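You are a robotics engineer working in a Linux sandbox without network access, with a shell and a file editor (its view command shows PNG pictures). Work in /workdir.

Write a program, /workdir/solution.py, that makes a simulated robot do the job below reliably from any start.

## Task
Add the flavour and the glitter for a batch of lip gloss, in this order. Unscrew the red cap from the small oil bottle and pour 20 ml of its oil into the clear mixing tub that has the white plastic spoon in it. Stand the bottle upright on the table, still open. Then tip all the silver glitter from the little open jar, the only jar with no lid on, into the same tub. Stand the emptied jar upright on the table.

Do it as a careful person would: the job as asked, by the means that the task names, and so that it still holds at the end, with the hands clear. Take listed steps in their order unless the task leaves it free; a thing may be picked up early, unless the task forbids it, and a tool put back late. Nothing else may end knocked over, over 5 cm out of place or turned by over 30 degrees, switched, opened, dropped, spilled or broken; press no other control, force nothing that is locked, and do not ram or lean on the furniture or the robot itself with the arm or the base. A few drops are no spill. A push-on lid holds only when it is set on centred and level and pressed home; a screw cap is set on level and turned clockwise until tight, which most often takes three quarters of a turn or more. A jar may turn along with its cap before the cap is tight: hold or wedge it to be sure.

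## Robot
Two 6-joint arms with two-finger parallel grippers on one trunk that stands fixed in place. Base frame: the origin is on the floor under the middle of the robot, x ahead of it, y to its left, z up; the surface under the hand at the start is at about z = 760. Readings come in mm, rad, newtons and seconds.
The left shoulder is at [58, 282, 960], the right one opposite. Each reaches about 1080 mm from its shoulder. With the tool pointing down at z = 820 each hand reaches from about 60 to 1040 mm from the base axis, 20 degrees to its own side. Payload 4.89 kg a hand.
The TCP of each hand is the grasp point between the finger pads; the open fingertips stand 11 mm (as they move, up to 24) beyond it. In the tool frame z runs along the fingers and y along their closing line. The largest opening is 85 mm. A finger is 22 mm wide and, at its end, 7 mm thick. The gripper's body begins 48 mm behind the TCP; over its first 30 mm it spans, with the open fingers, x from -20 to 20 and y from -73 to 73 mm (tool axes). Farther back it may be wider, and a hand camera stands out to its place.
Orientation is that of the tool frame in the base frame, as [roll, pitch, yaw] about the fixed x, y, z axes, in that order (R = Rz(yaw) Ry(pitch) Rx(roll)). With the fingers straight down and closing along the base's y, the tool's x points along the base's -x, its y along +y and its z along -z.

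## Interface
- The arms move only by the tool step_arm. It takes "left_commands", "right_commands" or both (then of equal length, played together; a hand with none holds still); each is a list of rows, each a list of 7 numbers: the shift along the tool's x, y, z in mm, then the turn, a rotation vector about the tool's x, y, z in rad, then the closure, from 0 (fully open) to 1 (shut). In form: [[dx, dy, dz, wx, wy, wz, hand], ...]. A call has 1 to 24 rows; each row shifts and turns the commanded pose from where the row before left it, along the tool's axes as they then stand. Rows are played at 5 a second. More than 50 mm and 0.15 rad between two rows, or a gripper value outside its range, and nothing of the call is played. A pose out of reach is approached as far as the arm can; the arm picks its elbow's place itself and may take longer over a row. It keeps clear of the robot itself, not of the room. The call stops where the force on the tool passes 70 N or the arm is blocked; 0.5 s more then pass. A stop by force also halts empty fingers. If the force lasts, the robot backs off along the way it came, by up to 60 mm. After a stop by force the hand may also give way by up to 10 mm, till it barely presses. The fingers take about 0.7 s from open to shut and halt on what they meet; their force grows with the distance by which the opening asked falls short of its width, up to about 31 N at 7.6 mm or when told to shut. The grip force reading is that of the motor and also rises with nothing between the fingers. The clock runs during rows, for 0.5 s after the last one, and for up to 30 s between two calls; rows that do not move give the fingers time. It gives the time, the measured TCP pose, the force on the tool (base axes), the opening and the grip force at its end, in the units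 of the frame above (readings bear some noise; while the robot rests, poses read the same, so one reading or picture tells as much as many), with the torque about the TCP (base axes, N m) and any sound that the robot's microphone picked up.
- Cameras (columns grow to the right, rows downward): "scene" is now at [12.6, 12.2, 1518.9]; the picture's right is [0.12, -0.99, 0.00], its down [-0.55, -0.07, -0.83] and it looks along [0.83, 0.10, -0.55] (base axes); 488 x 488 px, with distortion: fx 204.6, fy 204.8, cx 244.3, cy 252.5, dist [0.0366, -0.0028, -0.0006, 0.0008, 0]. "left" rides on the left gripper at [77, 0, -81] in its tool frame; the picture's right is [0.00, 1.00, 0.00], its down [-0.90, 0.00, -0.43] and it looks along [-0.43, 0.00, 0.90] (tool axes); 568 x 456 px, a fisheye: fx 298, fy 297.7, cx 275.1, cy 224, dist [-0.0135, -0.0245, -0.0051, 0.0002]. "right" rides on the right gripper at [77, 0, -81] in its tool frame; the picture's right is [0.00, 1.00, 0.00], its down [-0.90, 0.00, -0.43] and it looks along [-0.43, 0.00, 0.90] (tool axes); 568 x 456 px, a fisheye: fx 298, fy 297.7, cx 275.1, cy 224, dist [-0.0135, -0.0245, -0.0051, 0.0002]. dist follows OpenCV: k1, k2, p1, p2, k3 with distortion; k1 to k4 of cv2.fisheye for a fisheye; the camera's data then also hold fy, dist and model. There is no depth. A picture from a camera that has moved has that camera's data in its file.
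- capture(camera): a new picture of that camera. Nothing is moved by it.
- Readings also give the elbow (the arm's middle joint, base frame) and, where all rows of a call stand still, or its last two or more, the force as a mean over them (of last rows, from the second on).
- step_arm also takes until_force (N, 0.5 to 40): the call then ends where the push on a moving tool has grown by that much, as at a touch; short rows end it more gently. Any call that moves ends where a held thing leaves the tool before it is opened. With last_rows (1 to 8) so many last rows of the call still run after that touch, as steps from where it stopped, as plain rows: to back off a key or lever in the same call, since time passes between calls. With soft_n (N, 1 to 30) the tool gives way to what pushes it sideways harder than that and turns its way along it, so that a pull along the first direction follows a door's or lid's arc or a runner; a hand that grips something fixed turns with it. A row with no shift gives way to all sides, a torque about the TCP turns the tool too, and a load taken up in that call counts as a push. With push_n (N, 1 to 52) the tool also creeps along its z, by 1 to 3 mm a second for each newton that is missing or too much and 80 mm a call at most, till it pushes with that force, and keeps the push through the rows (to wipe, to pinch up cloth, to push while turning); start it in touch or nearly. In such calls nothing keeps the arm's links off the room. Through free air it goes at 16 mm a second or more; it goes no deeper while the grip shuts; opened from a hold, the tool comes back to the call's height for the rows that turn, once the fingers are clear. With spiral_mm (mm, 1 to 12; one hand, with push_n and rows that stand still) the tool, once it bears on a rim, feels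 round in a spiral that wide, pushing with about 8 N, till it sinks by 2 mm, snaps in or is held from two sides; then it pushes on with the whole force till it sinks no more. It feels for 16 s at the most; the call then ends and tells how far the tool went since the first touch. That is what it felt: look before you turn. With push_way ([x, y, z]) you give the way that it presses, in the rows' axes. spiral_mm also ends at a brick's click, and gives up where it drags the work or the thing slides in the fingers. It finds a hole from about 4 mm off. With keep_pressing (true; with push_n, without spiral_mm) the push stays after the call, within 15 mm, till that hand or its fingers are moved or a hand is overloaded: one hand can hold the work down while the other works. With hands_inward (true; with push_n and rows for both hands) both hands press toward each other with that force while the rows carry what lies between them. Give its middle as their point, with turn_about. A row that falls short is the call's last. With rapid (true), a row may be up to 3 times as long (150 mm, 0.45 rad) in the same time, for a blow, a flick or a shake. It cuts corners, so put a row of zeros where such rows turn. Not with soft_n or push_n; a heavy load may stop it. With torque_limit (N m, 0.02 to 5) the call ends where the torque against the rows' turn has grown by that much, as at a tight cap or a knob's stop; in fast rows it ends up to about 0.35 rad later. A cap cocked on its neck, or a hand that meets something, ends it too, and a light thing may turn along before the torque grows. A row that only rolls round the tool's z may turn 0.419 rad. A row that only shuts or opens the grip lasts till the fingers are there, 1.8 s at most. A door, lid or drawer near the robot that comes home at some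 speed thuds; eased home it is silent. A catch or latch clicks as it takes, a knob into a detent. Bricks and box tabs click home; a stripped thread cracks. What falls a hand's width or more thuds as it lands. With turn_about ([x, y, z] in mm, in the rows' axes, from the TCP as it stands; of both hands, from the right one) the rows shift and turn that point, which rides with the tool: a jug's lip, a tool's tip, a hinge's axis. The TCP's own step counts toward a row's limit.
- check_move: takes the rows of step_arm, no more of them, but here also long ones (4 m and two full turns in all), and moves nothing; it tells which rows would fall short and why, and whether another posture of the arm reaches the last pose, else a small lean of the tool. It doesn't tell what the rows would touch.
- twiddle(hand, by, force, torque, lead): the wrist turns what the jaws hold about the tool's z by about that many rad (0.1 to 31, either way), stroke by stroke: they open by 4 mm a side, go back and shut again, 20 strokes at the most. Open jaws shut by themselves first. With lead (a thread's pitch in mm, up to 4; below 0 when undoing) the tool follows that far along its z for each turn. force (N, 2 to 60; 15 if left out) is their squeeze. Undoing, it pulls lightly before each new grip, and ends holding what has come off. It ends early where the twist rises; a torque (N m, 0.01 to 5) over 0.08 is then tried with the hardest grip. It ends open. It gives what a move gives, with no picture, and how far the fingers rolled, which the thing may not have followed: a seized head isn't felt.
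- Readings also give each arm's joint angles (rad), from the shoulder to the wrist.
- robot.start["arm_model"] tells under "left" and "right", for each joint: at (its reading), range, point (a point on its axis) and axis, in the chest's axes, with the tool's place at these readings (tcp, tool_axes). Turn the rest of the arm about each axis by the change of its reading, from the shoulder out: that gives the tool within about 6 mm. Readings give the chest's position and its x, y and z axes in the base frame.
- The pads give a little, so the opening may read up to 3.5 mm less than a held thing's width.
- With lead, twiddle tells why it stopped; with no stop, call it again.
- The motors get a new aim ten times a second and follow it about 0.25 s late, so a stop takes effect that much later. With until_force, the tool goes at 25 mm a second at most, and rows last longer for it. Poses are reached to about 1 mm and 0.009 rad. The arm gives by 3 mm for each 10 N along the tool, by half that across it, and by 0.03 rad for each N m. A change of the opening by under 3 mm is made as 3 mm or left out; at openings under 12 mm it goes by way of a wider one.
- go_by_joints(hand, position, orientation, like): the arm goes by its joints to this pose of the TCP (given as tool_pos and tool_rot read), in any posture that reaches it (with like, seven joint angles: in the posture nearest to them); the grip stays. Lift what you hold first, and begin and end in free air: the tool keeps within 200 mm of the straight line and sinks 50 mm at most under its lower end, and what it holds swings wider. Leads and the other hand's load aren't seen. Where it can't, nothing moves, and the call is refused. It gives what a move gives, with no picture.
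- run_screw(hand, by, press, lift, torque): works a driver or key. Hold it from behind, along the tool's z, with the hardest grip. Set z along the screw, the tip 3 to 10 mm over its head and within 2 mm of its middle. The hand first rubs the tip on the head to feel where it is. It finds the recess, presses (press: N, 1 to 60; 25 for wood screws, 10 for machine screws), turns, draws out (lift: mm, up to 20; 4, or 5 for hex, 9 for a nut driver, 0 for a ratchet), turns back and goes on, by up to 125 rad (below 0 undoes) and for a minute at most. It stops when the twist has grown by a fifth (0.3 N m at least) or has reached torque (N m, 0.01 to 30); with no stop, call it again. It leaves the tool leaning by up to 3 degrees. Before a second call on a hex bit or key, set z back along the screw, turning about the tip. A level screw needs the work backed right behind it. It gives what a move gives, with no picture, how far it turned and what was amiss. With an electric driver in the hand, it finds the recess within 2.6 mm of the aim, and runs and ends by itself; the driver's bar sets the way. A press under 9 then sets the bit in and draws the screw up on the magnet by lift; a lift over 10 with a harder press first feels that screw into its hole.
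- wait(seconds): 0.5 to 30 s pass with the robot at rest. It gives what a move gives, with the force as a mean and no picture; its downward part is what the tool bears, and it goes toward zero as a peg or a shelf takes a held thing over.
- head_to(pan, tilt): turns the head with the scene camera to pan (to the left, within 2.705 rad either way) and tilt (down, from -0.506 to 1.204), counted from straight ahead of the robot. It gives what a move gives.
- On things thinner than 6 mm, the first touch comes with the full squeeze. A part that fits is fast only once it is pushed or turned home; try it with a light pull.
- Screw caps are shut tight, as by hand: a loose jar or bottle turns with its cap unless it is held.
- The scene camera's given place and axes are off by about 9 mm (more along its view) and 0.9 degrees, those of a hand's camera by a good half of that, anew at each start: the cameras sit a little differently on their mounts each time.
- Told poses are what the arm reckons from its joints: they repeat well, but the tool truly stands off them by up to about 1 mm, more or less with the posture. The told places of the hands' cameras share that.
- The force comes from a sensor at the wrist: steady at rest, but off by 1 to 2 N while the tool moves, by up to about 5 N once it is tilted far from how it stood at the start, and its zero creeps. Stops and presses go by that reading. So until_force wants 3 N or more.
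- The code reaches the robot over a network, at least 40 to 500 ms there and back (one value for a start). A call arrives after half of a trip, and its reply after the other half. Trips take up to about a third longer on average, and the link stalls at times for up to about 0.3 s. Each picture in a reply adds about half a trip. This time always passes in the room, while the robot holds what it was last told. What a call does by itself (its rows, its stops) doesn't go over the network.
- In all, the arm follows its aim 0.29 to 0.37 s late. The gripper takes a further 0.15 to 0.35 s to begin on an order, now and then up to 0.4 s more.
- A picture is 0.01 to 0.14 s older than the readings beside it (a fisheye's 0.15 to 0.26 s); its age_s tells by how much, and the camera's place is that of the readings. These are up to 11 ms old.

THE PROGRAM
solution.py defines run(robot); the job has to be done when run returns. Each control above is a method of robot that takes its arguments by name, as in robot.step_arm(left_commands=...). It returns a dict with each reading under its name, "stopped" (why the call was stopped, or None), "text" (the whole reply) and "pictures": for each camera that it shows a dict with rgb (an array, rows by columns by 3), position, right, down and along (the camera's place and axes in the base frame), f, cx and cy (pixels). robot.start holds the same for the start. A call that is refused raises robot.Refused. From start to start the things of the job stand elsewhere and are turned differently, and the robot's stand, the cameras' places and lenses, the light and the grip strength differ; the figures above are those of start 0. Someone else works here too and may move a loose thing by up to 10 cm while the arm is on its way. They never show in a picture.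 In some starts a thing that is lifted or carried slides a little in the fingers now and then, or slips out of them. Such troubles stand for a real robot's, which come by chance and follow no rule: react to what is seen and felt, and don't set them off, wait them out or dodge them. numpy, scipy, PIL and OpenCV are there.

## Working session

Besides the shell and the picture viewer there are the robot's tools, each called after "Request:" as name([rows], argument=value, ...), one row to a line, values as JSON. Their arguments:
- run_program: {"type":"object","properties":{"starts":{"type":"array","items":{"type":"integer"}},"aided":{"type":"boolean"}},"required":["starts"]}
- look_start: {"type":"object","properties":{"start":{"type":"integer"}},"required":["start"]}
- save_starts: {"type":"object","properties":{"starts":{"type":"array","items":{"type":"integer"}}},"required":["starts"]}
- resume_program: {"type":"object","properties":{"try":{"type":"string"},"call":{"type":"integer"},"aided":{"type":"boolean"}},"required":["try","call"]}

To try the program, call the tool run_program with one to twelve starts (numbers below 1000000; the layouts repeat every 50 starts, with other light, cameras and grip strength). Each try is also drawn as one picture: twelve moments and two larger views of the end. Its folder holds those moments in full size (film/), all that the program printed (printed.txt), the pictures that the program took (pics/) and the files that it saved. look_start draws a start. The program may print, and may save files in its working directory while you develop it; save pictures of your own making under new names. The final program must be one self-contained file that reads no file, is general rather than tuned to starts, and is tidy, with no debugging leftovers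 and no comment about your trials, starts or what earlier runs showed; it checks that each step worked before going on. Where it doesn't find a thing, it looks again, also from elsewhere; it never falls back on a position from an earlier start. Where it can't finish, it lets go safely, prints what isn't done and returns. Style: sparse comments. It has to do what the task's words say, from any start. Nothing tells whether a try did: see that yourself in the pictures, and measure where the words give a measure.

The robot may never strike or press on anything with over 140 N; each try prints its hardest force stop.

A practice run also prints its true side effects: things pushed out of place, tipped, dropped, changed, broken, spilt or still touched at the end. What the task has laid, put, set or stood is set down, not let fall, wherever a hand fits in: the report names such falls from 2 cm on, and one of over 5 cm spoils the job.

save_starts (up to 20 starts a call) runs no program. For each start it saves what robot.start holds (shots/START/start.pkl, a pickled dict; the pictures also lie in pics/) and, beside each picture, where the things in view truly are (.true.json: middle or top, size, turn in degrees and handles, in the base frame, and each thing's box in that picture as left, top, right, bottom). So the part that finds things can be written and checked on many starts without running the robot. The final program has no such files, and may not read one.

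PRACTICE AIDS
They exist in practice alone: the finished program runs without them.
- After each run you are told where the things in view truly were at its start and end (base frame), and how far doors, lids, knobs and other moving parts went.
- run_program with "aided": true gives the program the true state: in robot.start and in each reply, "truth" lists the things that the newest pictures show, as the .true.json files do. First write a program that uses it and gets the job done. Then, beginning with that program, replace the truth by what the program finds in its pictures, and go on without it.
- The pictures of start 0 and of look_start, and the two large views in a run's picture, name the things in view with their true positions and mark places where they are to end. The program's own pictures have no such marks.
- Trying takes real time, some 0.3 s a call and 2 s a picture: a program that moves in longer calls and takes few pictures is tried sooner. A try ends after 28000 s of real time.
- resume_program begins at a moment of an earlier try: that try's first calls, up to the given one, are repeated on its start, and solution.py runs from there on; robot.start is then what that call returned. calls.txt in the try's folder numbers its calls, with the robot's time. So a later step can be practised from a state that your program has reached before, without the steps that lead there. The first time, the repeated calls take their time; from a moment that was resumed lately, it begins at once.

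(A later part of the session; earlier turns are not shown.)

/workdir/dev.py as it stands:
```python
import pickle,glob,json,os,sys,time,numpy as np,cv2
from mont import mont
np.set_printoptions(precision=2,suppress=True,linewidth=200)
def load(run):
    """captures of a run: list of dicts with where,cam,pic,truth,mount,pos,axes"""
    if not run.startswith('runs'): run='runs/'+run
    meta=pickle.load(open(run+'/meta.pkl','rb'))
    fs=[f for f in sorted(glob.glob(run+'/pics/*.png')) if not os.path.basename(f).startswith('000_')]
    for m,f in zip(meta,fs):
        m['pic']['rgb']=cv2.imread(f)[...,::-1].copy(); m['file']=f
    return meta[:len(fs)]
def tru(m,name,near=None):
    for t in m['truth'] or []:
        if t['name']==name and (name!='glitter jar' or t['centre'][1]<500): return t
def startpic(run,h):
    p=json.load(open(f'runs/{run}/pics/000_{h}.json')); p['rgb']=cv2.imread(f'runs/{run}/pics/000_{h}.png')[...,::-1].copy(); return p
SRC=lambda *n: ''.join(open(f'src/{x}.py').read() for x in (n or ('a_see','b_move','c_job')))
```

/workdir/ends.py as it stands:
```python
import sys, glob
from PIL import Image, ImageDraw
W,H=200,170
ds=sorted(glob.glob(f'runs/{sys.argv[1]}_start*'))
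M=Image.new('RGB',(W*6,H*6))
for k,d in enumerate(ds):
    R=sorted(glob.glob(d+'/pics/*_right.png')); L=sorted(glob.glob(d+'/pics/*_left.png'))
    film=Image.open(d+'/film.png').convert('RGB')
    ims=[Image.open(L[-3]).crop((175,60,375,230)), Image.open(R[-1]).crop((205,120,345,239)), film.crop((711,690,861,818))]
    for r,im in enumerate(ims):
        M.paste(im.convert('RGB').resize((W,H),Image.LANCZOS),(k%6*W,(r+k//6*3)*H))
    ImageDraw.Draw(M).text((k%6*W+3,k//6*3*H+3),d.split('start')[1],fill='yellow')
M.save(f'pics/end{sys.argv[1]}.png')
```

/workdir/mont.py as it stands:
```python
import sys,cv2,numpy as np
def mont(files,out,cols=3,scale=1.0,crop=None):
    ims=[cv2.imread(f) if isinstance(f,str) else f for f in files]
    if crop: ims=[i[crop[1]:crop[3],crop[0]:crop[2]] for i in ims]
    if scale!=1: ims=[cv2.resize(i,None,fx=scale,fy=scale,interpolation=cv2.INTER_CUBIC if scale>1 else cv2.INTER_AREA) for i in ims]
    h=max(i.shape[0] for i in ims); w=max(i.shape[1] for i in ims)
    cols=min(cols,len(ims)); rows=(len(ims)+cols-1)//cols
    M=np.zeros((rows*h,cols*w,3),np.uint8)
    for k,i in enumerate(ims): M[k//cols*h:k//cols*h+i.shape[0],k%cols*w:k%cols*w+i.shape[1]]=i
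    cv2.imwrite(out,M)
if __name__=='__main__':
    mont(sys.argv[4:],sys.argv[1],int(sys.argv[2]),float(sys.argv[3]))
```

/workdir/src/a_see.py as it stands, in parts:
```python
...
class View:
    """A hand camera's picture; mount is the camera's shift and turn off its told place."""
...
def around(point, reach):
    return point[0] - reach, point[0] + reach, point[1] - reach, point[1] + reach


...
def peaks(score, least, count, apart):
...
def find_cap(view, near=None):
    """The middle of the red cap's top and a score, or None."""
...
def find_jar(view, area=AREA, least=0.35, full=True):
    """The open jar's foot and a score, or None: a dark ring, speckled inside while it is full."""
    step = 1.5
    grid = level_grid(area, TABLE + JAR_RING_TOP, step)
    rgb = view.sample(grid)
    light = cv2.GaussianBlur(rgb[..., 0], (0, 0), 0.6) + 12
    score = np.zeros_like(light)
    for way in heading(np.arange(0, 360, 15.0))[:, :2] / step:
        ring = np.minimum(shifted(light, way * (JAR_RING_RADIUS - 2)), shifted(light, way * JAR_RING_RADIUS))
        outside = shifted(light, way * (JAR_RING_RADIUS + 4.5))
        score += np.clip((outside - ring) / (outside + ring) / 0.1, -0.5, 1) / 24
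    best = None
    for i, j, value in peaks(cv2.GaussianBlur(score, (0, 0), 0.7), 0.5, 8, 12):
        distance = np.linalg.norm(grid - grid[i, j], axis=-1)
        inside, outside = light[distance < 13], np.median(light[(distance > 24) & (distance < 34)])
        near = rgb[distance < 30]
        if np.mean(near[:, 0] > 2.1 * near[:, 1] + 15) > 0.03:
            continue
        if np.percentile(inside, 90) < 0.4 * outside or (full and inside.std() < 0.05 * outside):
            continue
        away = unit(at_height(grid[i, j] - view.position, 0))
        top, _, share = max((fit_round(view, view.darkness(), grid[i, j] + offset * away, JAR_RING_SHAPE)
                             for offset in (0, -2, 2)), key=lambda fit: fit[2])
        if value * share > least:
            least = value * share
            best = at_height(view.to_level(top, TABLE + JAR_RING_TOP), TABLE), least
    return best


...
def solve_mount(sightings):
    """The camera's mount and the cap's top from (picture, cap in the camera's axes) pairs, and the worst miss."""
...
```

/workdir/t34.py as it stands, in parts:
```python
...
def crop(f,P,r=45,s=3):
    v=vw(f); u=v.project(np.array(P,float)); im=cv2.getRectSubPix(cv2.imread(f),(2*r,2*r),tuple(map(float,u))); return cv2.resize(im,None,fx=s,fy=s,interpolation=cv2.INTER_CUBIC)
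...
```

Request:
run_program(starts=[13630,13731,13834,13935,14036,14137,14238,14339,14440,14542,14644,14745])

```text
start 13630: the program ran to its end; ended at 265 s after 173 calls; force stops 0; side effects: none; picture: runs/050_start13630/film.png
truly, at the start (base frame, mm): cherry oil bottle middle [920.0, 277.0, 806.0], turned 0.0 degrees; mixing tub middle [960.0, 0.0, 799.0], turned -76.0 degrees; work table top [975.0, -50.0, 760.0], turned -90.0 degrees; glitter jar middle [783.0, -237.0, 776.0], turned 129.0 degrees; lid middle [700.0, -350.0, 764.0], turned -90.0 degrees
truly, at the end (base frame, mm): cherry oil bottle middle [650.0, 279.0, 806.0], turned -33.0 degrees; mixing tub middle [960.0, 0.0, 799.0], turned -76.0 degrees; work table top [975.0, -50.0, 760.0], turned -90.0 degrees; glitter jar middle [699.0, -208.0, 776.0], turned 132.0 degrees; lid middle [700.0, -350.0, 764.0], turned -90.0 degrees; kitchen scale tare button middle [874.0, 355.0, 779.0], slid to -0.0 (shut 0.0, open 2.0); pigment pouch middle [911.0, -431.0, 763.0], turned -86.0 degrees
truly, parts that move: kitchen scale tare button slides from 0 (shut) to 2 (open) mm: -0 at the start, -0 to -0 on the way, -0 at the end; blue pouch zip turns from 0 (shut) to 70 (open) degrees: -0 at the start, -0 to -0 on the way, -0 at the end; red pouch zip turns from 0 (shut) to 70 (open) degrees: -0 at the start, -0 to -0 on the way, -0 at the end; purple pouch zip turns from 0 (shut) to 70 (open) degrees: -0 at the start, -0 to -0 on the way, -0 at the end; oil pump slides from 0 (shut) to 13 (open) mm: -0 at the start, -0 to -0 on the way, -0 at the end
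Oil poured: 19 g by the scale, about 21 ml.
Done.

start 13731: the program ran to its end; ended at 255 s after 174 calls; force stops 0; side effects: none; picture: runs/050_start13731/film.png
truly, at the start (base frame, mm): cherry oil bottle middle [613.0, -2.0, 806.0], turned 113.0 degrees; mixing tub middle [910.0, 0.0, 799.0], turned -76.0 degrees; work table top [925.0, -50.0, 760.0], turned -90.0 degrees; glitter jar middle [725.0, 40.0, 776.0], turned 77.0 degrees; lid middle [613.0, -2.0, 849.0], turned 113.0 degrees
truly, at the end (base frame, mm): cherry oil bottle middle [653.0, 278.0, 806.0], turned 128.0 degrees; mixing tub middle [910.0, 0.0, 799.0], turned -76.0 degrees; work table top [925.0, -50.0, 760.0], turned -90.0 degrees; glitter jar middle [686.0, -35.0, 776.0], turned 74.0 degrees; lid middle [650.0, -350.0, 764.0], turned -90.0 degrees; kitchen scale tare button middle [824.0, 355.0, 779.0], slid to -0.0 (shut 0.0, open 2.0); pigment pouch middle [861.0, -431.0, 763.0], turned -86.0 degrees; pigment pouch middle [858.0, -538.0, 763.0], turned -93.0 degrees; glitter jar middle [830.0, 650.0, 776.0], turned -87.0 degrees; kitchen scale middle [910.0, 410.0, 769.0], turned -90.0 degrees; red pouch zip middle [903.0, -428.0, 763.0], turned to -0.0 degrees (shut 0.0, open 70.0)
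truly, parts that move: kitchen scale tare button slides from 0 (shut) to 2 (open) mm: -0 at the start, -0 to -0 on the way, -0 at the end; blue pouch zip turns from 0 (shut) to 70 (open) degrees: -0 at the start, -0 to -0 on the way, -0 at the end; red pouch zip turns from 0 (shut) to 70 (open) degrees: -0 at the start, -0 to -0 on the way, -0 at the end; purple pouch zip turns from 0 (shut) to 70 (open) degrees: -0 at the start, -0 to -0 on the way, -0 at the end; alcohol spray trigger turns from 0 (shut) to 20 (open) degrees: -0 at the start, -0 to -0 on the way, -0 at the end; oil pump slides from 0 (shut) to 13 (open) mm: -0 at the start, -0 to -0 on the way, -0 at the end
Oil poured: 18 g by the scale, about 20 ml.
Done.

start 13834: the program ran to its end; ended at 355 s after 205 calls; force stops 0; side effects: none; picture: runs/050_start13834/film.png
truly, at the start (base frame, mm): cherry oil bottle middle [612.0, 382.0, 806.0], turned -33.0 degrees; mixing tub middle [910.0, 0.0, 799.0], turned -76.0 degrees; work table top [925.0, -50.0, 760.0], turned -90.0 degrees; glitter jar middle [750.0, -338.0, 776.0], turned 169.0 degrees; lid middle [612.0, 382.0, 849.0], turned -33.0 degrees
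truly, at the end (base frame, mm): cherry oil bottle middle [652.0, 280.0, 806.0], turned -66.0 degrees; mixing tub middle [910.0, 0.0, 799.0], turned -76.0 degrees; work table top [925.0, -50.0, 760.0], turned -90.0 degrees; glitter jar middle [658.0, -195.0, 776.0], turned -178.0 degrees; lid middle [650.0, -350.0, 764.0], turned -90.0 degrees; kitchen scale tare button middle [824.0, 355.0, 779.0], slid to -0.0 (shut 0.0, open 2.0); pigment pouch middle [861.0, -431.0, 763.0], turned -86.0 degrees; pigment pouch middle [858.0, -538.0, 763.0], turned -93.0 degrees; red pouch zip middle [903.0, -428.0, 763.0], turned to -0.0 degrees (shut 0.0, open 70.0); kitchen scale middle [910.0, 410.0, 769.0], turned -90.0 degrees
truly, parts that move: kitchen scale tare button slides from 0 (shut) to 2 (open) mm: -0 at the start, -0 to -0 on the way, -0 at the end; blue pouch zip turns from 0 (shut) to 70 (open) degrees: -0 at the start, -0 to -0 on the way, -0 at the end; red pouch zip turns from 0 (shut) to 70 (open) degrees: -0 at the start, -0 to -0 on the way, -0 at the end; purple pouch zip turns from 0 (shut) to 70 (open) degrees: -0 at the start, -0 to -0 on the way, -0 at the end; alcohol spray trigger turns from 0 (shut) to 20 (open) degrees: -0 at the start, -0 to -0 on the way, -0 at the end; oil pump slides from 0 (shut) to 13 (open) mm: -0 at the start, -0 to -0 on the way, -0 at the end
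Oil poured: 19 g by the scale, about 21 ml.
Done.

start 13935: the program ran to its end; ended at 287 s after 174 calls; force stops 0; side effects: none; picture: runs/050_start13935/film.png
truly, at the start (base frame, mm): cherry oil bottle middle [753.0, 128.0, 806.0], turned 1.0 degrees; mixing tub middle [910.0, 50.0, 799.0], turned -76.0 degrees; work table top [925.0, 0.0, 760.0], turned -90.0 degrees; glitter jar middle [663.0, -1.0, 776.0], turned -106.0 degrees; lid middle [753.0, 128.0, 849.0], turned 1.0 degrees; lid middle [650.0, -300.0, 764.0], turned -90.0 degrees
truly, at the end (base frame, mm): cherry oil bottle middle [649.0, 278.0, 806.0], turned -6.0 degrees; mixing tub middle [910.0, 50.0, 799.0], turned -76.0 degrees; work table top [925.0, 0.0, 760.0], turned -90.0 degrees; glitter jar middle [584.0, 7.0, 776.0], turned -87.0 degrees; lid middle [650.0, -300.0, 764.0], turned -90.0 degrees; kitchen scale tare button middle [824.0, 405.0, 779.0], slid to -0.0 (shut 0.0, open 2.0); pigment pouch middle [858.0, -488.0, 763.0], turned -93.0 degrees; lid middle [577.0, -130.0, 767.0], turned 24.0 degrees; pigment pouch middle [861.0, -381.0, 763.0], turned -86.0 degrees; purple pouch zip middle [900.0, -490.0, 763.0], turned to -0.0 degrees (shut 0.0, open 70.0); red pouch zip middle [902.0, -378.0, 763.0], turned to -0.0 degrees (shut 0.0, open 70.0); kitchen scale middle [910.0, 460.0, 769.0], turned -90.0 degrees
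truly, parts that move: kitchen scale tare button slides from 0 (shut) to 2 (open) mm: -0 at the start, -0 to -0 on the way, -0 at the end; blue pouch zip turns from 0 (shut) to 70 (open) degrees: -0 at the start, -0 to -0 on the way, -0 at the end; purple pouch zip turns from 0 (shut) to 70 (open) degrees: -0 at the start, -0 to -0 on the way, -0 at the end; red pouch zip turns from 0 (shut) to 70 (open) degrees: -0 at the start, -0 to -0 on the way, -0 at the end; alcohol spray trigger turns from 0 (shut) to 20 (open) degrees: -0 at the start, -0 to -0 on the way, -0 at the end; oil pump slides from 0 (shut) to 13 (open) mm: -0 at the start, -0 to -0 on the way, -0 at the end
Oil poured: 18 g by the scale, about 20 ml.
Done.

start 14036: the program ran to its end; ended at 292 s after 172 calls; force stops 0; side effects: none; picture: runs/050_start14036/film.png
truly, at the start (base frame, mm): cherry oil bottle middle [669.0, 130.0, 806.0], turned -50.0 degrees; mixing tub middle [910.0, 50.0, 799.0], turned -76.0 degrees; work table top [925.0, 0.0, 760.0], turned -90.0 degrees; glitter jar middle [740.0, -108.0, 776.0], turned 93.0 degrees; lid middle [669.0, 130.0, 849.0], turned -50.0 degrees
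truly, at the end (base frame, mm): cherry oil bottle middle [651.0, 277.0, 806.0], turned -53.0 degrees; mixing tub middle [910.0, 50.0, 799.0], turned -76.0 degrees; work table top [925.0, 0.0, 760.0], turned -90.0 degrees; glitter jar middle [652.0, -111.0, 776.0], turned 97.0 degrees; lid middle [650.0, -300.0, 764.0], turned -90.0 degrees; kitchen scale tare button middle [824.0, 405.0, 779.0], slid to -0.0 (shut 0.0, open 2.0); pigment pouch middle [858.0, -488.0, 763.0], turned -93.0 degrees; pigment pouch middle [861.0, -381.0, 763.0], turned -86.0 degrees; kitchen scale middle [910.0, 460.0, 769.0], turned -90.0 degrees; purple pouch zip middle [900.0, -490.0, 763.0], turned to -0.0 degrees (shut 0.0, open 70.0)
truly, parts that move: kitchen scale tare button slides from 0 (shut) to 2 (open) mm: -0 at the start, -0 to -0 on the way, -0 at the end; blue pouch zip turns from 0 (shut) to 70 (open) degrees: -0 at the start, -0 to -0 on the way, -0 at the end; purple pouch zip turns from 0 (shut) to 70 (open) degrees: -0 at the start, -0 to -0 on the way, -0 at the end; red pouch zip turns from 0 (shut) to 70 (open) degrees: -0 at the start, -0 to -0 on the way, -0 at the end; alcohol spray trigger turns from 0 (shut) to 20 (open) degrees: -0 at the start, -0 to -0 on the way, -0 at the end; oil pump slides from 0 (shut) to 13 (open) mm: -0 at the start, -0 to -0 on the way, -0 at the end
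Oil poured: 19 g by the scale, about 21 ml.
Done.

start 14137: the program ran to its end; ended at 296 s after 172 calls; force stops 0; side effects: none; picture: runs/050_start14137/film.png
truly, at the start (base frame, mm): cherry oil bottle middle [570.0, 84.0, 806.0], turned -9.0 degrees; mixing tub middle [860.0, 0.0, 799.0], turned -76.0 degrees; work table top [875.0, -50.0, 760.0], turned -90.0 degrees; glitter jar middle [699.0, -177.0, 776.0], turned -130.0 degrees; lid middle [570.0, 84.0, 849.0], turned -9.0 degrees; lid middle [600.0, -350.0, 764.0], turned -90.0 degrees; kitchen scale tare button middle [774.0, 355.0, 779.0], slid to -0.0 (shut 0.0, open 2.0)
truly, at the end (base frame, mm): cherry oil bottle middle [651.0, 279.0, 806.0], turned 1.0 degrees; mixing tub middle [860.0, 0.0, 799.0], turned -76.0 degrees; work table top [875.0, -50.0, 760.0], turned -90.0 degrees; glitter jar middle [603.0, -135.0, 776.0], turned -123.0 degrees; lid middle [600.0, -350.0, 764.0], turned -90.0 degrees; kitchen scale tare button middle [774.0, 355.0, 779.0], slid to -0.0 (shut 0.0, open 2.0); pigment pouch middle [811.0, -431.0, 763.0], turned -86.0 degrees; pigment pouch middle [808.0, -538.0, 763.0], turned -93.0 degrees; lid middle [780.0, 650.0, 791.0], turned -87.0 degrees; kitchen scale middle [860.0, 410.0, 769.0], turned -90.0 degrees; red pouch zip middle [852.0, -428.0, 763.0], turned to -0.0 degrees (shut 0.0, open 70.0); purple pouch zip middle [850.0, -540.0, 763.0], turned to -0.0 degrees (shut 0.0, open 70.0); lid middle [890.0, 610.0, 849.0], turned -81.0 degrees
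truly, parts that move: kitchen scale tare button slides from 0 (shut) to 2 (open) mm: -0 at the start, -0 to -0 on the way, -0 at the end; blue pouch zip turns from 0 (shut) to 70 (open) degrees: -0 at the start, -0 to -0 on the way, -0 at the end; red pouch zip turns from 0 (shut) to 70 (open) degrees: -0 at the start, -0 to -0 on the way, -0 at the end; purple pouch zip turns from 0 (shut) to 70 (open) degrees: -0 at the start, -0 to -0 on the way, -0 at the end; alcohol spray trigger turns from 0 (shut) to 20 (open) degrees: -0 at the start, -0 to -0 on the way, -0 at the end; oil pump slides from 0 (shut) to 13 (open) mm: -0 at the start, -0 to -0 on the way, -0 at the end
Oil poured: 19 g by the scale, about 21 ml.
Done.

start 14238: the program ran to its end; ended at 296 s after 173 calls; force stops 0; side effects: none; picture: runs/050_start14238/film.png
truly, at the start (base frame, mm): cherry oil bottle middle [581.0, 157.0, 806.0], turned 22.0 degrees; mixing tub middle [910.0, 50.0, 799.0], turned -76.0 degrees; work table top [925.0, 0.0, 760.0], turned -90.0 degrees; glitter jar middle [743.0, 88.0, 776.0], turned 0.0 degrees; lid middle [581.0, 157.0, 849.0], turned 22.0 degrees; lid middle [650.0, -300.0, 764.0], turned -90.0 degrees
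truly, at the end (base frame, mm): cherry oil bottle middle [650.0, 279.0, 806.0], turned 29.0 degrees; mixing tub middle [910.0, 50.0, 799.0], turned -76.0 degrees; work table top [925.0, 0.0, 760.0], turned -90.0 degrees; glitter jar middle [711.0, -35.0, 776.0], turned -20.0 degrees; lid middle [650.0, -300.0, 764.0], turned -90.0 degrees; kitchen scale tare button middle [824.0, 405.0, 779.0], slid to -0.0 (shut 0.0, open 2.0); pigment pouch middle [858.0, -488.0, 763.0], turned -93.0 degrees; pigment pouch middle [861.0, -381.0, 763.0], turned -86.0 degrees; kitchen scale middle [910.0, 460.0, 769.0], turned -90.0 degrees; purple pouch zip middle [900.0, -490.0, 763.0], turned to -0.0 degrees (shut 0.0, open 70.0)
truly, parts that move: kitchen scale tare button slides from 0 (shut) to 2 (open) mm: -0 at the start, -0 to -0 on the way, -0 at the end; blue pouch zip turns from 0 (shut) to 70 (open) degrees: -0 at the start, -0 to -0 on the way, -0 at the end; purple pouch zip turns from 0 (shut) to 70 (open) degrees: -0 at the start, -0 to -0 on the way, -0 at the end; red pouch zip turns from 0 (shut) to 70 (open) degrees: -0 at the start, -0 to -0 on the way, -0 at the end; alcohol spray trigger turns from 0 (shut) to 20 (open) degrees: -0 at the start, -0 to -0 on the way, -0 at the end; oil pump slides from 0 (shut) to 13 (open) mm: -0 at the start, -0 to -0 on the way, -0 at the end
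Oil poured: 19 g by the scale, about 21 ml.
Done.

start 14339: the program ran to its end; ended at 265 s after 172 calls; force stops 0; side effects: none; picture: runs/050_start14339/film.png
truly, at the start (base frame, mm): cherry oil bottle middle [608.0, 272.0, 806.0], turned 163.0 degrees; mixing tub middle [910.0, -50.0, 799.0], turned -76.0 degrees; work table top [925.0, -100.0, 760.0], turned -90.0 degrees; glitter jar middle [754.0, -149.0, 776.0], turned 44.0 degrees; lid middle [608.0, 272.0, 849.0], turned 163.0 degrees; lid middle [650.0, -400.0, 764.0], turned -90.0 degrees
truly, at the end (base frame, mm): cherry oil bottle middle [684.0, 277.0, 806.0], turned 161.0 degrees; mixing tub middle [910.0, -50.0, 799.0], turned -76.0 degrees; work table top [925.0, -100.0, 760.0], turned -90.0 degrees; glitter jar middle [651.0, -136.0, 776.0], turned 48.0 degrees; lid middle [650.0, -400.0, 764.0], turned -90.0 degrees; kitchen scale tare button middle [824.0, 305.0, 779.0], slid to -0.0 (shut 0.0, open 2.0); lid middle [830.0, 600.0, 791.0], turned -87.0 degrees; pigment pouch middle [861.0, -481.0, 763.0], turned -86.0 degrees; glitter jar middle [830.0, 600.0, 776.0], turned -87.0 degrees; pigment pouch middle [858.0, -588.0, 763.0], turned -93.0 degrees; lid middle [940.0, 560.0, 849.0], turned -81.0 degrees; red pouch zip middle [903.0, -478.0, 763.0], turned to -0.0 degrees (shut 0.0, open 70.0)
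truly, parts that move: kitchen scale tare button slides from 0 (shut) to 2 (open) mm: -0 at the start, -0 to -0 on the way, -0 at the end; blue pouch zip turns from 0 (shut) to 70 (open) degrees: -0 at the start, -0 to -0 on the way, -0 at the end; red pouch zip turns from 0 (shut) to 70 (open) degrees: -0 at the start, -0 to -0 on the way, -0 at the end; purple pouch zip turns from 0 (shut) to 70 (open) degrees: -0 at the start, -0 to -0 on the way, -0 at the end; oil pump slides from 0 (shut) to 13 (open) mm: -0 at the start, -0 to -0 on the way, -0 at the end
Oil poured: 18 g by the scale, about 20 ml.
Done.

start 14440: the program ran to its end; ended at 282 s after 174 calls; force stops 0; side effects: none; picture: runs/050_start14440/film.png
truly, at the start (base frame, mm): cherry oil bottle middle [629.0, -77.0, 806.0], turned -7.0 degrees; mixing tub middle [860.0, 0.0, 799.0], turned -76.0 degrees; work table top [875.0, -50.0, 760.0], turned -90.0 degrees; glitter jar middle [497.0, -199.0, 776.0], turned 83.0 degrees; lid middle [629.0, -77.0, 849.0], turned -7.0 degrees; lid middle [600.0, -350.0, 764.0], turned -90.0 degrees
truly, at the end (base frame, mm): cherry oil bottle middle [653.0, 278.0, 806.0], turned 30.0 degrees; mixing tub middle [860.0, 0.0, 799.0], turned -76.0 degrees; work table top [875.0, -50.0, 760.0], turned -90.0 degrees; glitter jar middle [587.0, -175.0, 776.0], turned 46.0 degrees; lid middle [600.0, -350.0, 764.0], turned -90.0 degrees; kitchen scale tare button middle [774.0, 355.0, 779.0], slid to -0.0 (shut 0.0, open 2.0); pigment pouch middle [811.0, -431.0, 763.0], turned -86.0 degrees; pigment pouch middle [808.0, -538.0, 763.0], turned -93.0 degrees; lid middle [780.0, 650.0, 791.0], turned -87.0 degrees; kitchen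 scale middle [860.0, 410.0, 769.0], turned -90.0 degrees; red pouch zip middle [852.0, -428.0, 763.0], turned to -0.0 degrees (shut 0.0, open 70.0); purple pouch zip middle [850.0, -540.0, 763.0], turned to -0.0 degrees (shut 0.0, open 70.0)
truly, parts that move: kitchen scale tare button slides from 0 (shut) to 2 (open) mm: -0 at the start, -0 to -0 on the way, -0 at the end; blue pouch zip turns from 0 (shut) to 70 (open) degrees: -0 at the start, -0 to -0 on the way, -0 at the end; red pouch zip turns from 0 (shut) to 70 (open) degrees: -0 at the start, -0 to -0 on the way, -0 at the end; purple pouch zip turns from 0 (shut) to 70 (open) degrees: -0 at the start, -0 to -0 on the way, -0 at the end; alcohol spray trigger turns from 0 (shut) to 20 (open) degrees: -0 at the start, -0 to -0 on the way, -0 at the end; oil pump slides from 0 (shut) to 13 (open) mm: -0 at the start, -0 to -0 on the way, -0 at the end
Oil poured: 19 g by the scale, about 21 ml.
Done.

start 14542: the program ran to its end; ended at 263 s after 172 calls; force stops 0; side effects: none; picture: runs/050_start14542/film.png
truly, at the start (base frame, mm): cherry oil bottle middle [702.0, 94.0, 806.0], turned 173.0 degrees; mixing tub middle [960.0, -50.0, 799.0], turned -76.0 degrees; work table top [975.0, -100.0, 760.0], turned -90.0 degrees; glitter jar middle [619.0, -47.0, 776.0], turned -170.0 degrees; lid middle [702.0, 94.0, 849.0], turned 173.0 degrees; lid middle [700.0, -400.0, 764.0], turned -90.0 degrees
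truly, at the end (base frame, mm): cherry oil bottle middle [653.0, 279.0, 806.0], turned -177.0 degrees; mixing tub middle [960.0, -50.0, 799.0], turned -76.0 degrees; work table top [975.0, -100.0, 760.0], turned -90.0 degrees; glitter jar middle [700.0, -87.0, 776.0], turned -176.0 degrees; lid middle [700.0, -400.0, 764.0], turned -90.0 degrees; kitchen scale tare button middle [874.0, 305.0, 779.0], slid to -0.0 (shut 0.0, open 2.0); lid middle [880.0, 600.0, 791.0], turned -87.0 degrees
truly, parts that move: kitchen scale tare button slides from 0 (shut) to 2 (open) mm: -0 at the start, -0 to -0 on the way, -0 at the end; blue pouch zip turns from 0 (shut) to 70 (open) degrees: -0 at the start, -0 to -0 on the way, -0 at the end; red pouch zip turns from 0 (shut) to 70 (open) degrees: -0 at the start, -0 to -0 on the way, -0 at the end; oil pump slides from 0 (shut) to 13 (open) mm: -0 at the start, -0 to -0 on the way, -0 at the end; purple pouch zip turns from 0 (shut) to 70 (open) degrees: -0 at the start, -0 to -0 on the way, -0 at the end
Oil poured: 19 g by the scale, about 21 ml.
Done.

start 14644: the program ran to its end; ended at 306 s after 173 calls; force stops 0; side effects: none; picture: runs/050_start14644/film.png
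truly, at the start (base frame, mm): cherry oil bottle middle [604.0, 443.0, 806.0], turned -122.0 degrees; mixing tub middle [860.0, 50.0, 799.0], turned -76.0 degrees; work table top [875.0, 0.0, 760.0], turned -90.0 degrees; glitter jar middle [524.0, -160.0, 776.0], turned -175.0 degrees; lid middle [604.0, 443.0, 849.0], turned -122.0 degrees
truly, at the end (base frame, mm): cherry oil bottle middle [650.0, 278.0, 806.0], turned -155.0 degrees; mixing tub middle [860.0, 50.0, 799.0], turned -76.0 degrees; work table top [875.0, 0.0, 760.0], turned -90.0 degrees; glitter jar middle [615.0, -112.0, 776.0], turned -171.0 degrees; lid middle [600.0, -300.0, 764.0], turned -90.0 degrees; kitchen scale tare button middle [774.0, 405.0, 779.0], slid to -0.0 (shut 0.0, open 2.0); pigment pouch middle [808.0, -488.0, 763.0], turned -93.0 degrees; pigment pouch middle [811.0, -381.0, 763.0], turned -86.0 degrees; kitchen scale middle [860.0, 460.0, 769.0], turned -90.0 degrees; purple pouch zip middle [850.0, -490.0, 763.0], turned to -0.0 degrees (shut 0.0, open 70.0); red pouch zip middle [852.0, -378.0, 763.0], turned to -0.0 degrees (shut 0.0, open 70.0); mini spatula middle [780.0, -657.0, 763.0], turned -95.0 degrees
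truly, parts that move: kitchen scale tare button slides from 0 (shut) to 2 (open) mm: -0 at the start, -0 to -0 on the way, -0 at the end; blue pouch zip turns from 0 (shut) to 70 (open) degrees: -0 at the start, -0 to -0 on the way, -0 at the end; purple pouch zip turns from 0 (shut) to 70 (open) degrees: -0 at the start, -0 to -0 on the way, -0 at the end; red pouch zip turns from 0 (shut) to 70 (open) degrees: -0 at the start, -0 to -0 on the way, -0 at the end; alcohol spray trigger turns from 0 (shut) to 20 (open) degrees: -0 at the start, -0 to -0 on the way, -0 at the end; filler lever turns from 0 (shut) to 50 (open) degrees: -0 at the start, -0 to -0 on the way, -0 at the end; oil pump slides from 0 (shut) to 13 (open) mm: -0 at the start, -0 to -0 on the way, -0 at the end
Oil poured: 18 g by the scale, about 20 ml.
Done.

start 14745: the program ran to its end; ended at 324 s after 172 calls; force stops 0; side effects: none; picture: runs/050_start14745/film.png
truly, at the start (base frame, mm): cherry oil bottle middle [493.0, 332.0, 806.0], turned 132.0 degrees; mixing tub middle [860.0, 50.0, 799.0], turned -76.0 degrees; work table top [875.0, 0.0, 760.0], turned -90.0 degrees; glitter jar middle [516.0, -38.0, 776.0], turned -135.0 degrees; lid middle [493.0, 332.0, 849.0], turned 132.0 degrees; lid middle [600.0, -300.0, 764.0], turned -90.0 degrees; pigment pouch middle [839.0, -90.0, 768.0], turned -42.0 degrees; kitchen scale tare button middle [774.0, 405.0, 779.0], slid to -0.0 (shut 0.0, open 2.0)
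truly, at the end (base frame, mm): cherry oil bottle middle [650.0, 278.0, 806.0], turned 84.0 degrees; mixing tub middle [860.0, 50.0, 799.0], turned -76.0 degrees; work table top [875.0, 0.0, 760.0], turned -90.0 degrees; glitter jar middle [590.0, -75.0, 776.0], turned -142.0 degrees; lid middle [600.0, -300.0, 764.0], turned -90.0 degrees; kitchen scale tare button middle [774.0, 405.0, 779.0], slid to -0.0 (shut 0.0, open 2.0); pigment pouch middle [808.0, -488.0, 763.0], turned -93.0 degrees; pigment pouch middle [811.0, -381.0, 763.0], turned -86.0 degrees; kitchen scale middle [860.0, 460.0, 769.0], turned -90.0 degrees; purple pouch zip middle [850.0, -490.0, 763.0], turned to -0.0 degrees (shut 0.0, open 70.0); red pouch zip middle [852.0, -378.0, 763.0], turned to -0.0 degrees (shut 0.0, open 70.0); mini spatula middle [780.0, -657.0, 763.0], turned -95.0 degrees; lid middle [890.0, 660.0, 849.0], turned -81.0 degrees
truly, parts that move: kitchen scale tare button slides from 0 (shut) to 2 (open) mm: -0 at the start, -0 to -0 on the way, -0 at the end; blue pouch zip turns from 0 (shut) to 70 (open) degrees: -0 at the start, -0 to -0 on the way, -0 at the end; purple pouch zip turns from 0 (shut) to 70 (open) degrees: -0 at the start, -0 to -0 on the way, -0 at the end; red pouch zip turns from 0 (shut) to 70 (open) degrees: -0 at the start, -0 to -0 on the way, -0 at the end; alcohol spray trigger turns from 0 (shut) to 20 (open) degrees: -0 at the start, -0 to -0 on the way, -0 at the end; filler lever turns from 0 (shut) to 50 (open) degrees: -0 at the start, -0 to -0 on the way, -0 at the end; oil pump slides from 0 (shut) to 13 (open) mm: -0 at the start, -0 to -0 on the way, -0 at the end
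Oil poured: 19 g by the scale, about 21 ml.
Done.
```

```bash
cd /workdir; python3 ends.py 050; cmp solution.py bak/final_049.py && echo same; grep -n "open(\|truth\|pickle\|import " solution.py; grep -n "#" solution.py | grep -v '^[0-9]*:[-.+#]' | cut -c1-140; cat runs/049_*/printed.txt runs/050_*/printed.txt | sort | uniq -c
```

```text
same
5:from contextlib import suppress
7:import cv2
8:import numpy as np
9:from scipy.optimize import least_squares
10:from scipy.spatial.transform import Rotation
297:    mouth = min((axis, -axis), key=greyness)  # the body reaches farther from the ring than the neck
396:    cells = np.array([[[".-+#".index(mark) for mark in cell] for cell in line.split()]
757:    # Finding things
867:    # Taking and standing things
955:        if thing is self.bottle and hand.width < thing.width - 5:  # caught by its neck
1016:    # The capped bottle or the emptied jar after a fall
1050:            if way @ heading(hand.arm.azimuth_to(middle)) > 0.85:  # the wrist doesn't roll that far
1097:    # The cap
1175:    # Pouring
     24 Done.
      4 Oil poured: 18 g by the scale, about 20 ml.
     17 Oil poured: 19 g by the scale, about 21 ml.
      3 Oil poured: 20 g by the scale, about 22 ml.
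```

View /workdir/pics/end050.png

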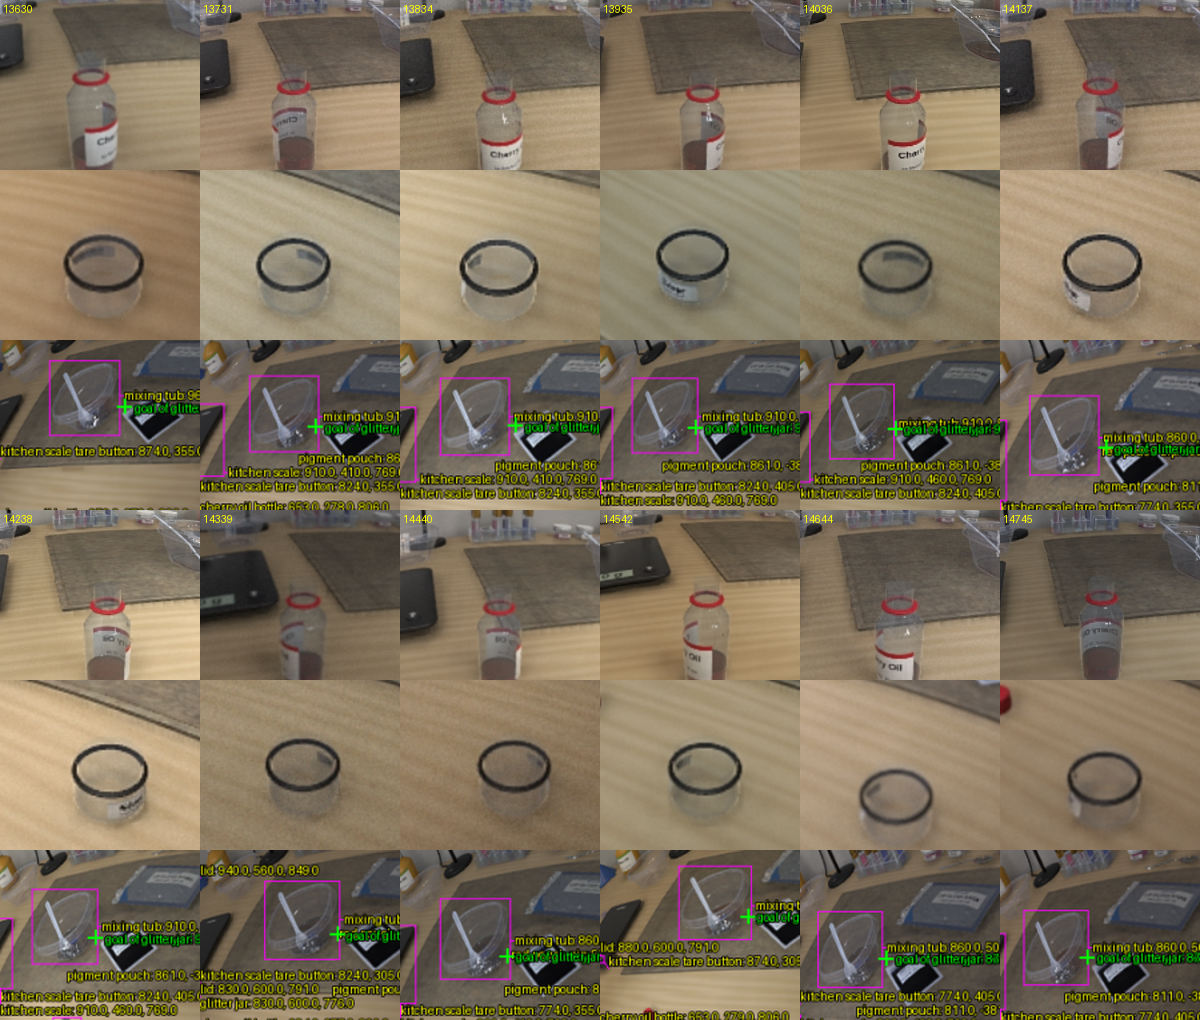

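```bash
cd /workdir; python3 - <<'EOF'
import glob,json,os
from PIL import Image, ImageDraw
runs=['049_start12923','049_start12822','049_start13024','050_start13834']
W,H=142,114
M=Image.new('RGB',(W*14,H*4*3))
y=0
for r in runs:
    fs=[f for f in sorted(glob.glob(f'runs/{r}/pics/*.png')) if not os.path.basename(f).startswith('000')]
    print(r,len(fs))
    print(' '.join(os.path.basename(f)[:5].replace('_','')+str([int(v) for v in json.load(open(f[:-3]+'json'))['position']]).replace(' ','') for f in fs[7:]))
EOF
```

```text
049_start12923 46
029l[438,383,942] 032l[520,375,916] 034l[571,369,902] 038l[571,369,933] 041l[602,240,952] 051r[643,99,1047] 053r[552,110,1028] 055r[534,200,1047] 057r[556,223,968] 099l[599,241,932] 102l[655,277,1027] 104l[906,419,969] 110l[772,429,961] 113l[774,416,961] 115l[860,414,934] 118l[907,414,920] 121l[906,414,950] 124r[830,-217,1061] 127l[893,29,1030] 129r[830,-217,1062] 136l[895,30,995] 138l[660,281,1028] 140l[904,420,970] 146l[770,430,960] 151l[771,416,961] 153l[858,416,933] 155l[903,414,920] 158l[904,414,951] 162l[596,290,953] 167l[464,323,938] 172r[462,-288,950] 174r[542,-264,909] 176r[585,-249,887] 179r[585,-249,917] 182l[836,217,1060] 185r[889,-33,1012] 187l[835,217,1061] 196r[664,-198,935] 203r[548,-242,950]
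049_start12822 51
030l[460,69,943] 032l[524,12,917] 034l[560,-19,902] 038l[559,-18,932] 044l[460,70,957] 048l[460,67,943] 050l[522,13,916] 052l[559,-19,903] 056l[559,-19,933] 060l[599,241,953] 069r[644,100,1046] 071r[554,112,1027] 073r[536,202,1047] 076r[553,226,967] 117l[599,242,932] 119l[564,223,1027] 122l[804,366,979] 128l[670,377,970] 131l[673,375,961] 133l[757,367,935] 135l[805,363,920] 139l[805,364,950] 142r[748,-228,1101] 144l[794,-14,1028] 147r[748,-228,1101] 153l[795,-13,996] 155l[563,226,1026] 158l[802,364,969] 163l[669,377,960] 168l[671,375,961] 170l[758,368,934] 172l[804,364,920] 175l[804,364,950] 179l[596,290,952] 184l[463,322,939] 189r[518,-157,950] 191r[594,-118,909] 193r[632,-95,887] 196r[632,-95,917] 199l[774,138,1102] 202r[783,-80,1011] 204l[775,138,1101] 213r[554,-144,936] 220r[443,-205,951]
049_start13024 56
036l[509,-53,973] 038l[590,-68,933] 040l[634,-75,910] 044l[634,-75,941] 050l[515,-55,993] 054l[492,-54,943] 057l[576,-68,916] 059l[623,-74,902] 063l[623,-74,932] 067l[599,241,952] 076r[645,99,1047] 078r[553,112,1027] 080r[535,201,1047] 083r[557,223,967] 124l[601,242,933] 130l[520,280,996] 133l[478,278,943] 135l[560,249,916] 137l[605,234,902] 141l[606,235,932] 143l[618,275,1027] 145l[854,414,969] 151l[721,426,962] 154l[721,412,961] 156l[807,410,933] 158l[854,410,920] 162l[854,410,950] 165r[794,-217,1061] 167l[844,35,1032] 170r[794,-217,1062] 176l[843,37,995] 178l[611,275,1026] 181l[853,416,968] 186l[716,428,955] 191l[721,412,961] 193l[809,411,934] 195l[856,410,920] 198l[857,411,951] 202l[595,291,951] 207l[465,322,942] 212r[459,-94,950] 214r[523,-41,908] 216r[558,-14,887] 219r[557,-14,917] 222l[790,224,1062] 225r[834,-32,1012] 227l[790,224,1062] 236r[641,13,942] 243r[541,-60,961]
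050_start13834 58
031l[426,343,942] 034l[510,359,915] 036l[556,368,902] 040l[556,368,932] 043l[600,241,953] 053r[642,99,1046] 056r[552,111,1027] 058r[533,200,1046] 060r[555,223,966] 103l[600,240,932] 106l[614,271,1028] 108l[854,412,970] 114l[720,421,958] 117l[722,408,961] 120l[808,407,934] 122l[857,406,919] 125l[856,406,950] 129r[791,-217,1061] 131l[843,29,1029] 134r[791,-218,1061] 140l[842,31,996] 142l[612,271,1027] 145l[855,410,969] 150l[721,423,960] 155l[723,409,961] 157l[809,406,934] 159l[855,407,920] 162l[855,408,950] 166l[596,291,951] 171l[465,322,941] 176r[583,-359,950] 178r[661,-348,909] 180r[706,-344,887] 184r[562,-360,1101] 188r[582,-356,949] 190r[661,-348,908] 192r[705,-345,887] 196r[562,-360,1101] 200r[583,-356,949] 202r[661,-348,909] 204r[705,-344,886] 208r[562,-359,1101] 211r[583,-357,950] 214r[662,-348,909] 216r[704,-343,886] 219r[704,-343,917] 222l[788,219,1063] 225r[833,-33,1010] 227l[789,219,1063] 235r[615,-211,936] 242r[497,-254,949]
```

```bash
cd /workdir; cat > t44.py <<'EOF'
from dev import *
exec(SRC('a_see'))
from PIL import Image
r='runs/050_start13834/pics/'
def pic(n):
    p=json.load(open(r+n+'.json')); p['rgb']=cv2.imread(r+n+'.png')[...,::-1].copy(); return p
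foot=np.array([750,-338,760.])
for n in ('176','178','180','184','190','192','204','214','216'):
    v=View(pic(n+'_right'),np.zeros(6))
    print(n, find_jar(v,around(foot,150),least=0.62,full=False), find_jar(v,around(foot,40),full=False), find_jar(v,around(foot,40),least=0.01,full=False))
M=Image.new('RGB',(1500,500))
for k,n in enumerate(('178','180','216')):
    M.paste(Image.open(r+n+'_right.png').convert('RGB').crop((125,100,425,400)).resize((500,500),Image.LANCZOS),(500*k,0))
M.save('pics/t.png')
EOF
python3 t44.py
```

```text
176 (array([ 747.73, -338.29,  760.  ]), 0.8912780126556754) (array([ 747.68, -338.32,  760.  ]), 0.8871374586597085) (array([ 747.68, -338.32,  760.  ]), 0.8871374586597085)
178 (array([ 745.03, -339.8 ,  760.  ]), 0.7315627746284008) (array([ 745.  , -339.82,  760.  ]), 0.7369952481240034) (array([ 745.  , -339.82,  760.  ]), 0.7369952481240034)
180 (array([ 743.11, -340.6 ,  760.  ]), 0.7276248950511217) (array([ 743.1 , -340.59,  760.  ]), 0.7247591018676758) (array([ 743.1 , -340.59,  760.  ]), 0.7247591018676758)
184 (array([ 750.09, -336.06,  760.  ]), 0.8617113009095192) (array([ 750.12, -336.04,  760.  ]), 0.8617269610986114) (array([ 750.12, -336.04,  760.  ]), 0.8617269610986114)
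190 (array([ 745.17, -339.57,  760.  ]), 0.7488809153437614) (array([ 745.17, -339.57,  760.  ]), 0.7367713451385498) (array([ 745.17, -339.57,  760.  ]), 0.7367713451385498)
192 (array([ 742.85, -340.66,  760.  ]), 0.7300639171153307) (array([ 742.84, -340.66,  760.  ]), 0.719552043825388) (array([ 742.84, -340.66,  760.  ]), 0.719552043825388)
204 (array([ 742.45, -341.06,  760.  ]), 0.7503471802920103) (array([ 742.45, -341.06,  760.  ]), 0.7315400373190641) (array([ 742.45, -341.06,  760.  ]), 0.7315400373190641)
214 (array([ 745.22, -339.62,  760.  ]), 0.7482573427259922) (array([ 745.19, -339.63,  760.  ]), 0.7505778558552265) (array([ 745.19, -339.63,  760.  ]), 0.7505778558552265)
216 (array([ 742.65, -340.33,  760.  ]), 0.7460655532777309) (array([ 742.63, -340.32,  760.  ]), 0.7710915133357048) (array([ 742.63, -340.32,  760.  ]), 0.7710915133357048)
```

View /workdir/pics/t.png

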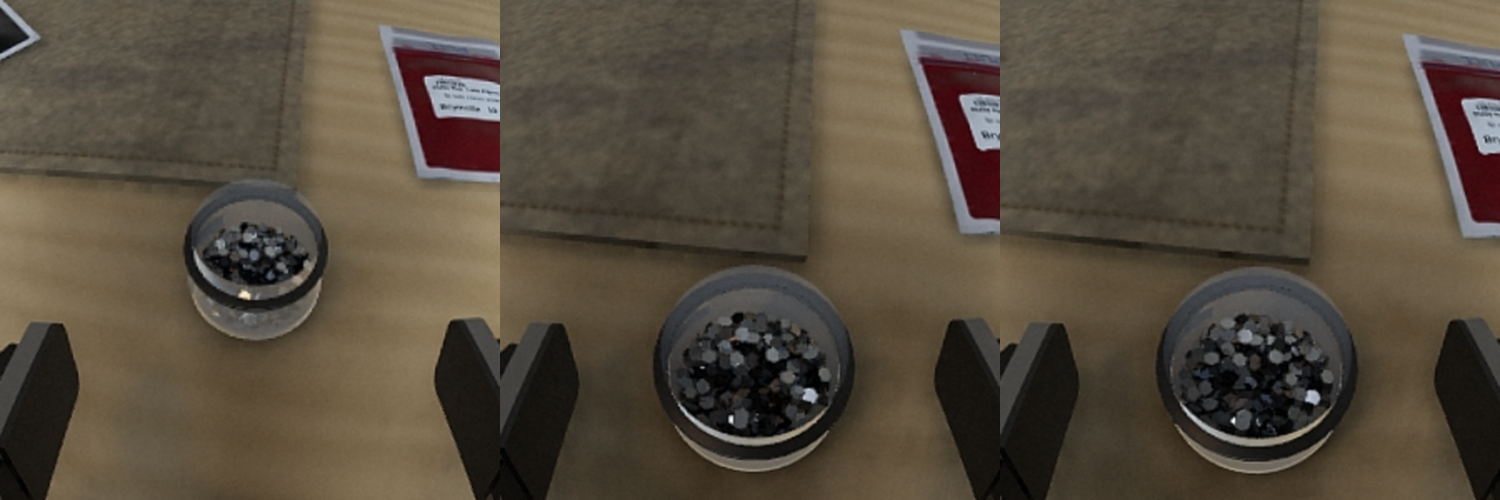

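```bash
cd /workdir; cat > t45.py <<'EOF'
from dev import *
src=SRC('a_see').replace("        near = rgb[distance < 30]\n","        near = rgb[distance < 30]\n        print('   peak',grid[i,j],round(value,2),'p90/out',round(np.percentile(inside,90)/outside,2),'std',round(inside.std()/outside,2))\n").replace("    best = None\n    for i, j, value in peaks(cv2","    best = None\n    print('  max',cv2.GaussianBlur(score, (0, 0), 0.7).max())\n    for i, j, value in peaks(cv2")
exec(src)
r='runs/050_start13834/pics/'
def pic(n):
    p=json.load(open(r+n+'.json')); p['rgb']=cv2.imread(r+n+'.png')[...,::-1].copy(); return p
S=[]
for n in ('053','056','058','060'):
    v=View(pic(n+'_right'),np.zeros(6)); f=find_cap(v); S.append((v.picture,(f[0]-v.position)@v.axes))
mount,top,miss=solve_mount(S); print(mount,top,miss)
foot=np.array([750,-338,760.])
for n in ('178','180','192','204','216'):
    v=View(pic(n+'_right'),mount)
    print(n, find_jar(v,around(foot,40),full=False))
EOF
python3 t45.py
```

```text
[-1.09 -2.34 10.59  0.    0.    0.  ] [652.19 219.16 856.22] 0.783007614577853
  max 0.94432414
   peak [ 747.5 -339.   782.8] 0.94 p90/out 1.0 std 0.25
   peak [ 729.5 -342.   782.8] 0.55 p90/out 1.01 std 0.26
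178 (array([ 748.84, -338.7 ,  760.  ]), 0.752508295699954)
  max 0.74175274
   peak [ 753.5 -340.5  782.8] 0.74 p90/out 1.1 std 0.28
   peak [ 734.  -336.   782.8] 0.52 p90/out 1.2 std 0.32
180 None
  max 0.74271464
   peak [ 753.5 -339.   782.8] 0.74 p90/out 1.12 std 0.28
   peak [ 735.5 -336.   782.8] 0.51 p90/out 1.2 std 0.3
192 None
  max 0.7550414
   peak [ 752.  -340.5  782.8] 0.76 p90/out 1.1 std 0.29
204 (array([ 750.83, -339.38,  760.  ]), 0.3893182324245572)
  max 0.75790906
   peak [ 753.5 -339.   782.8] 0.76 p90/out 1.11 std 0.28
216 None
```

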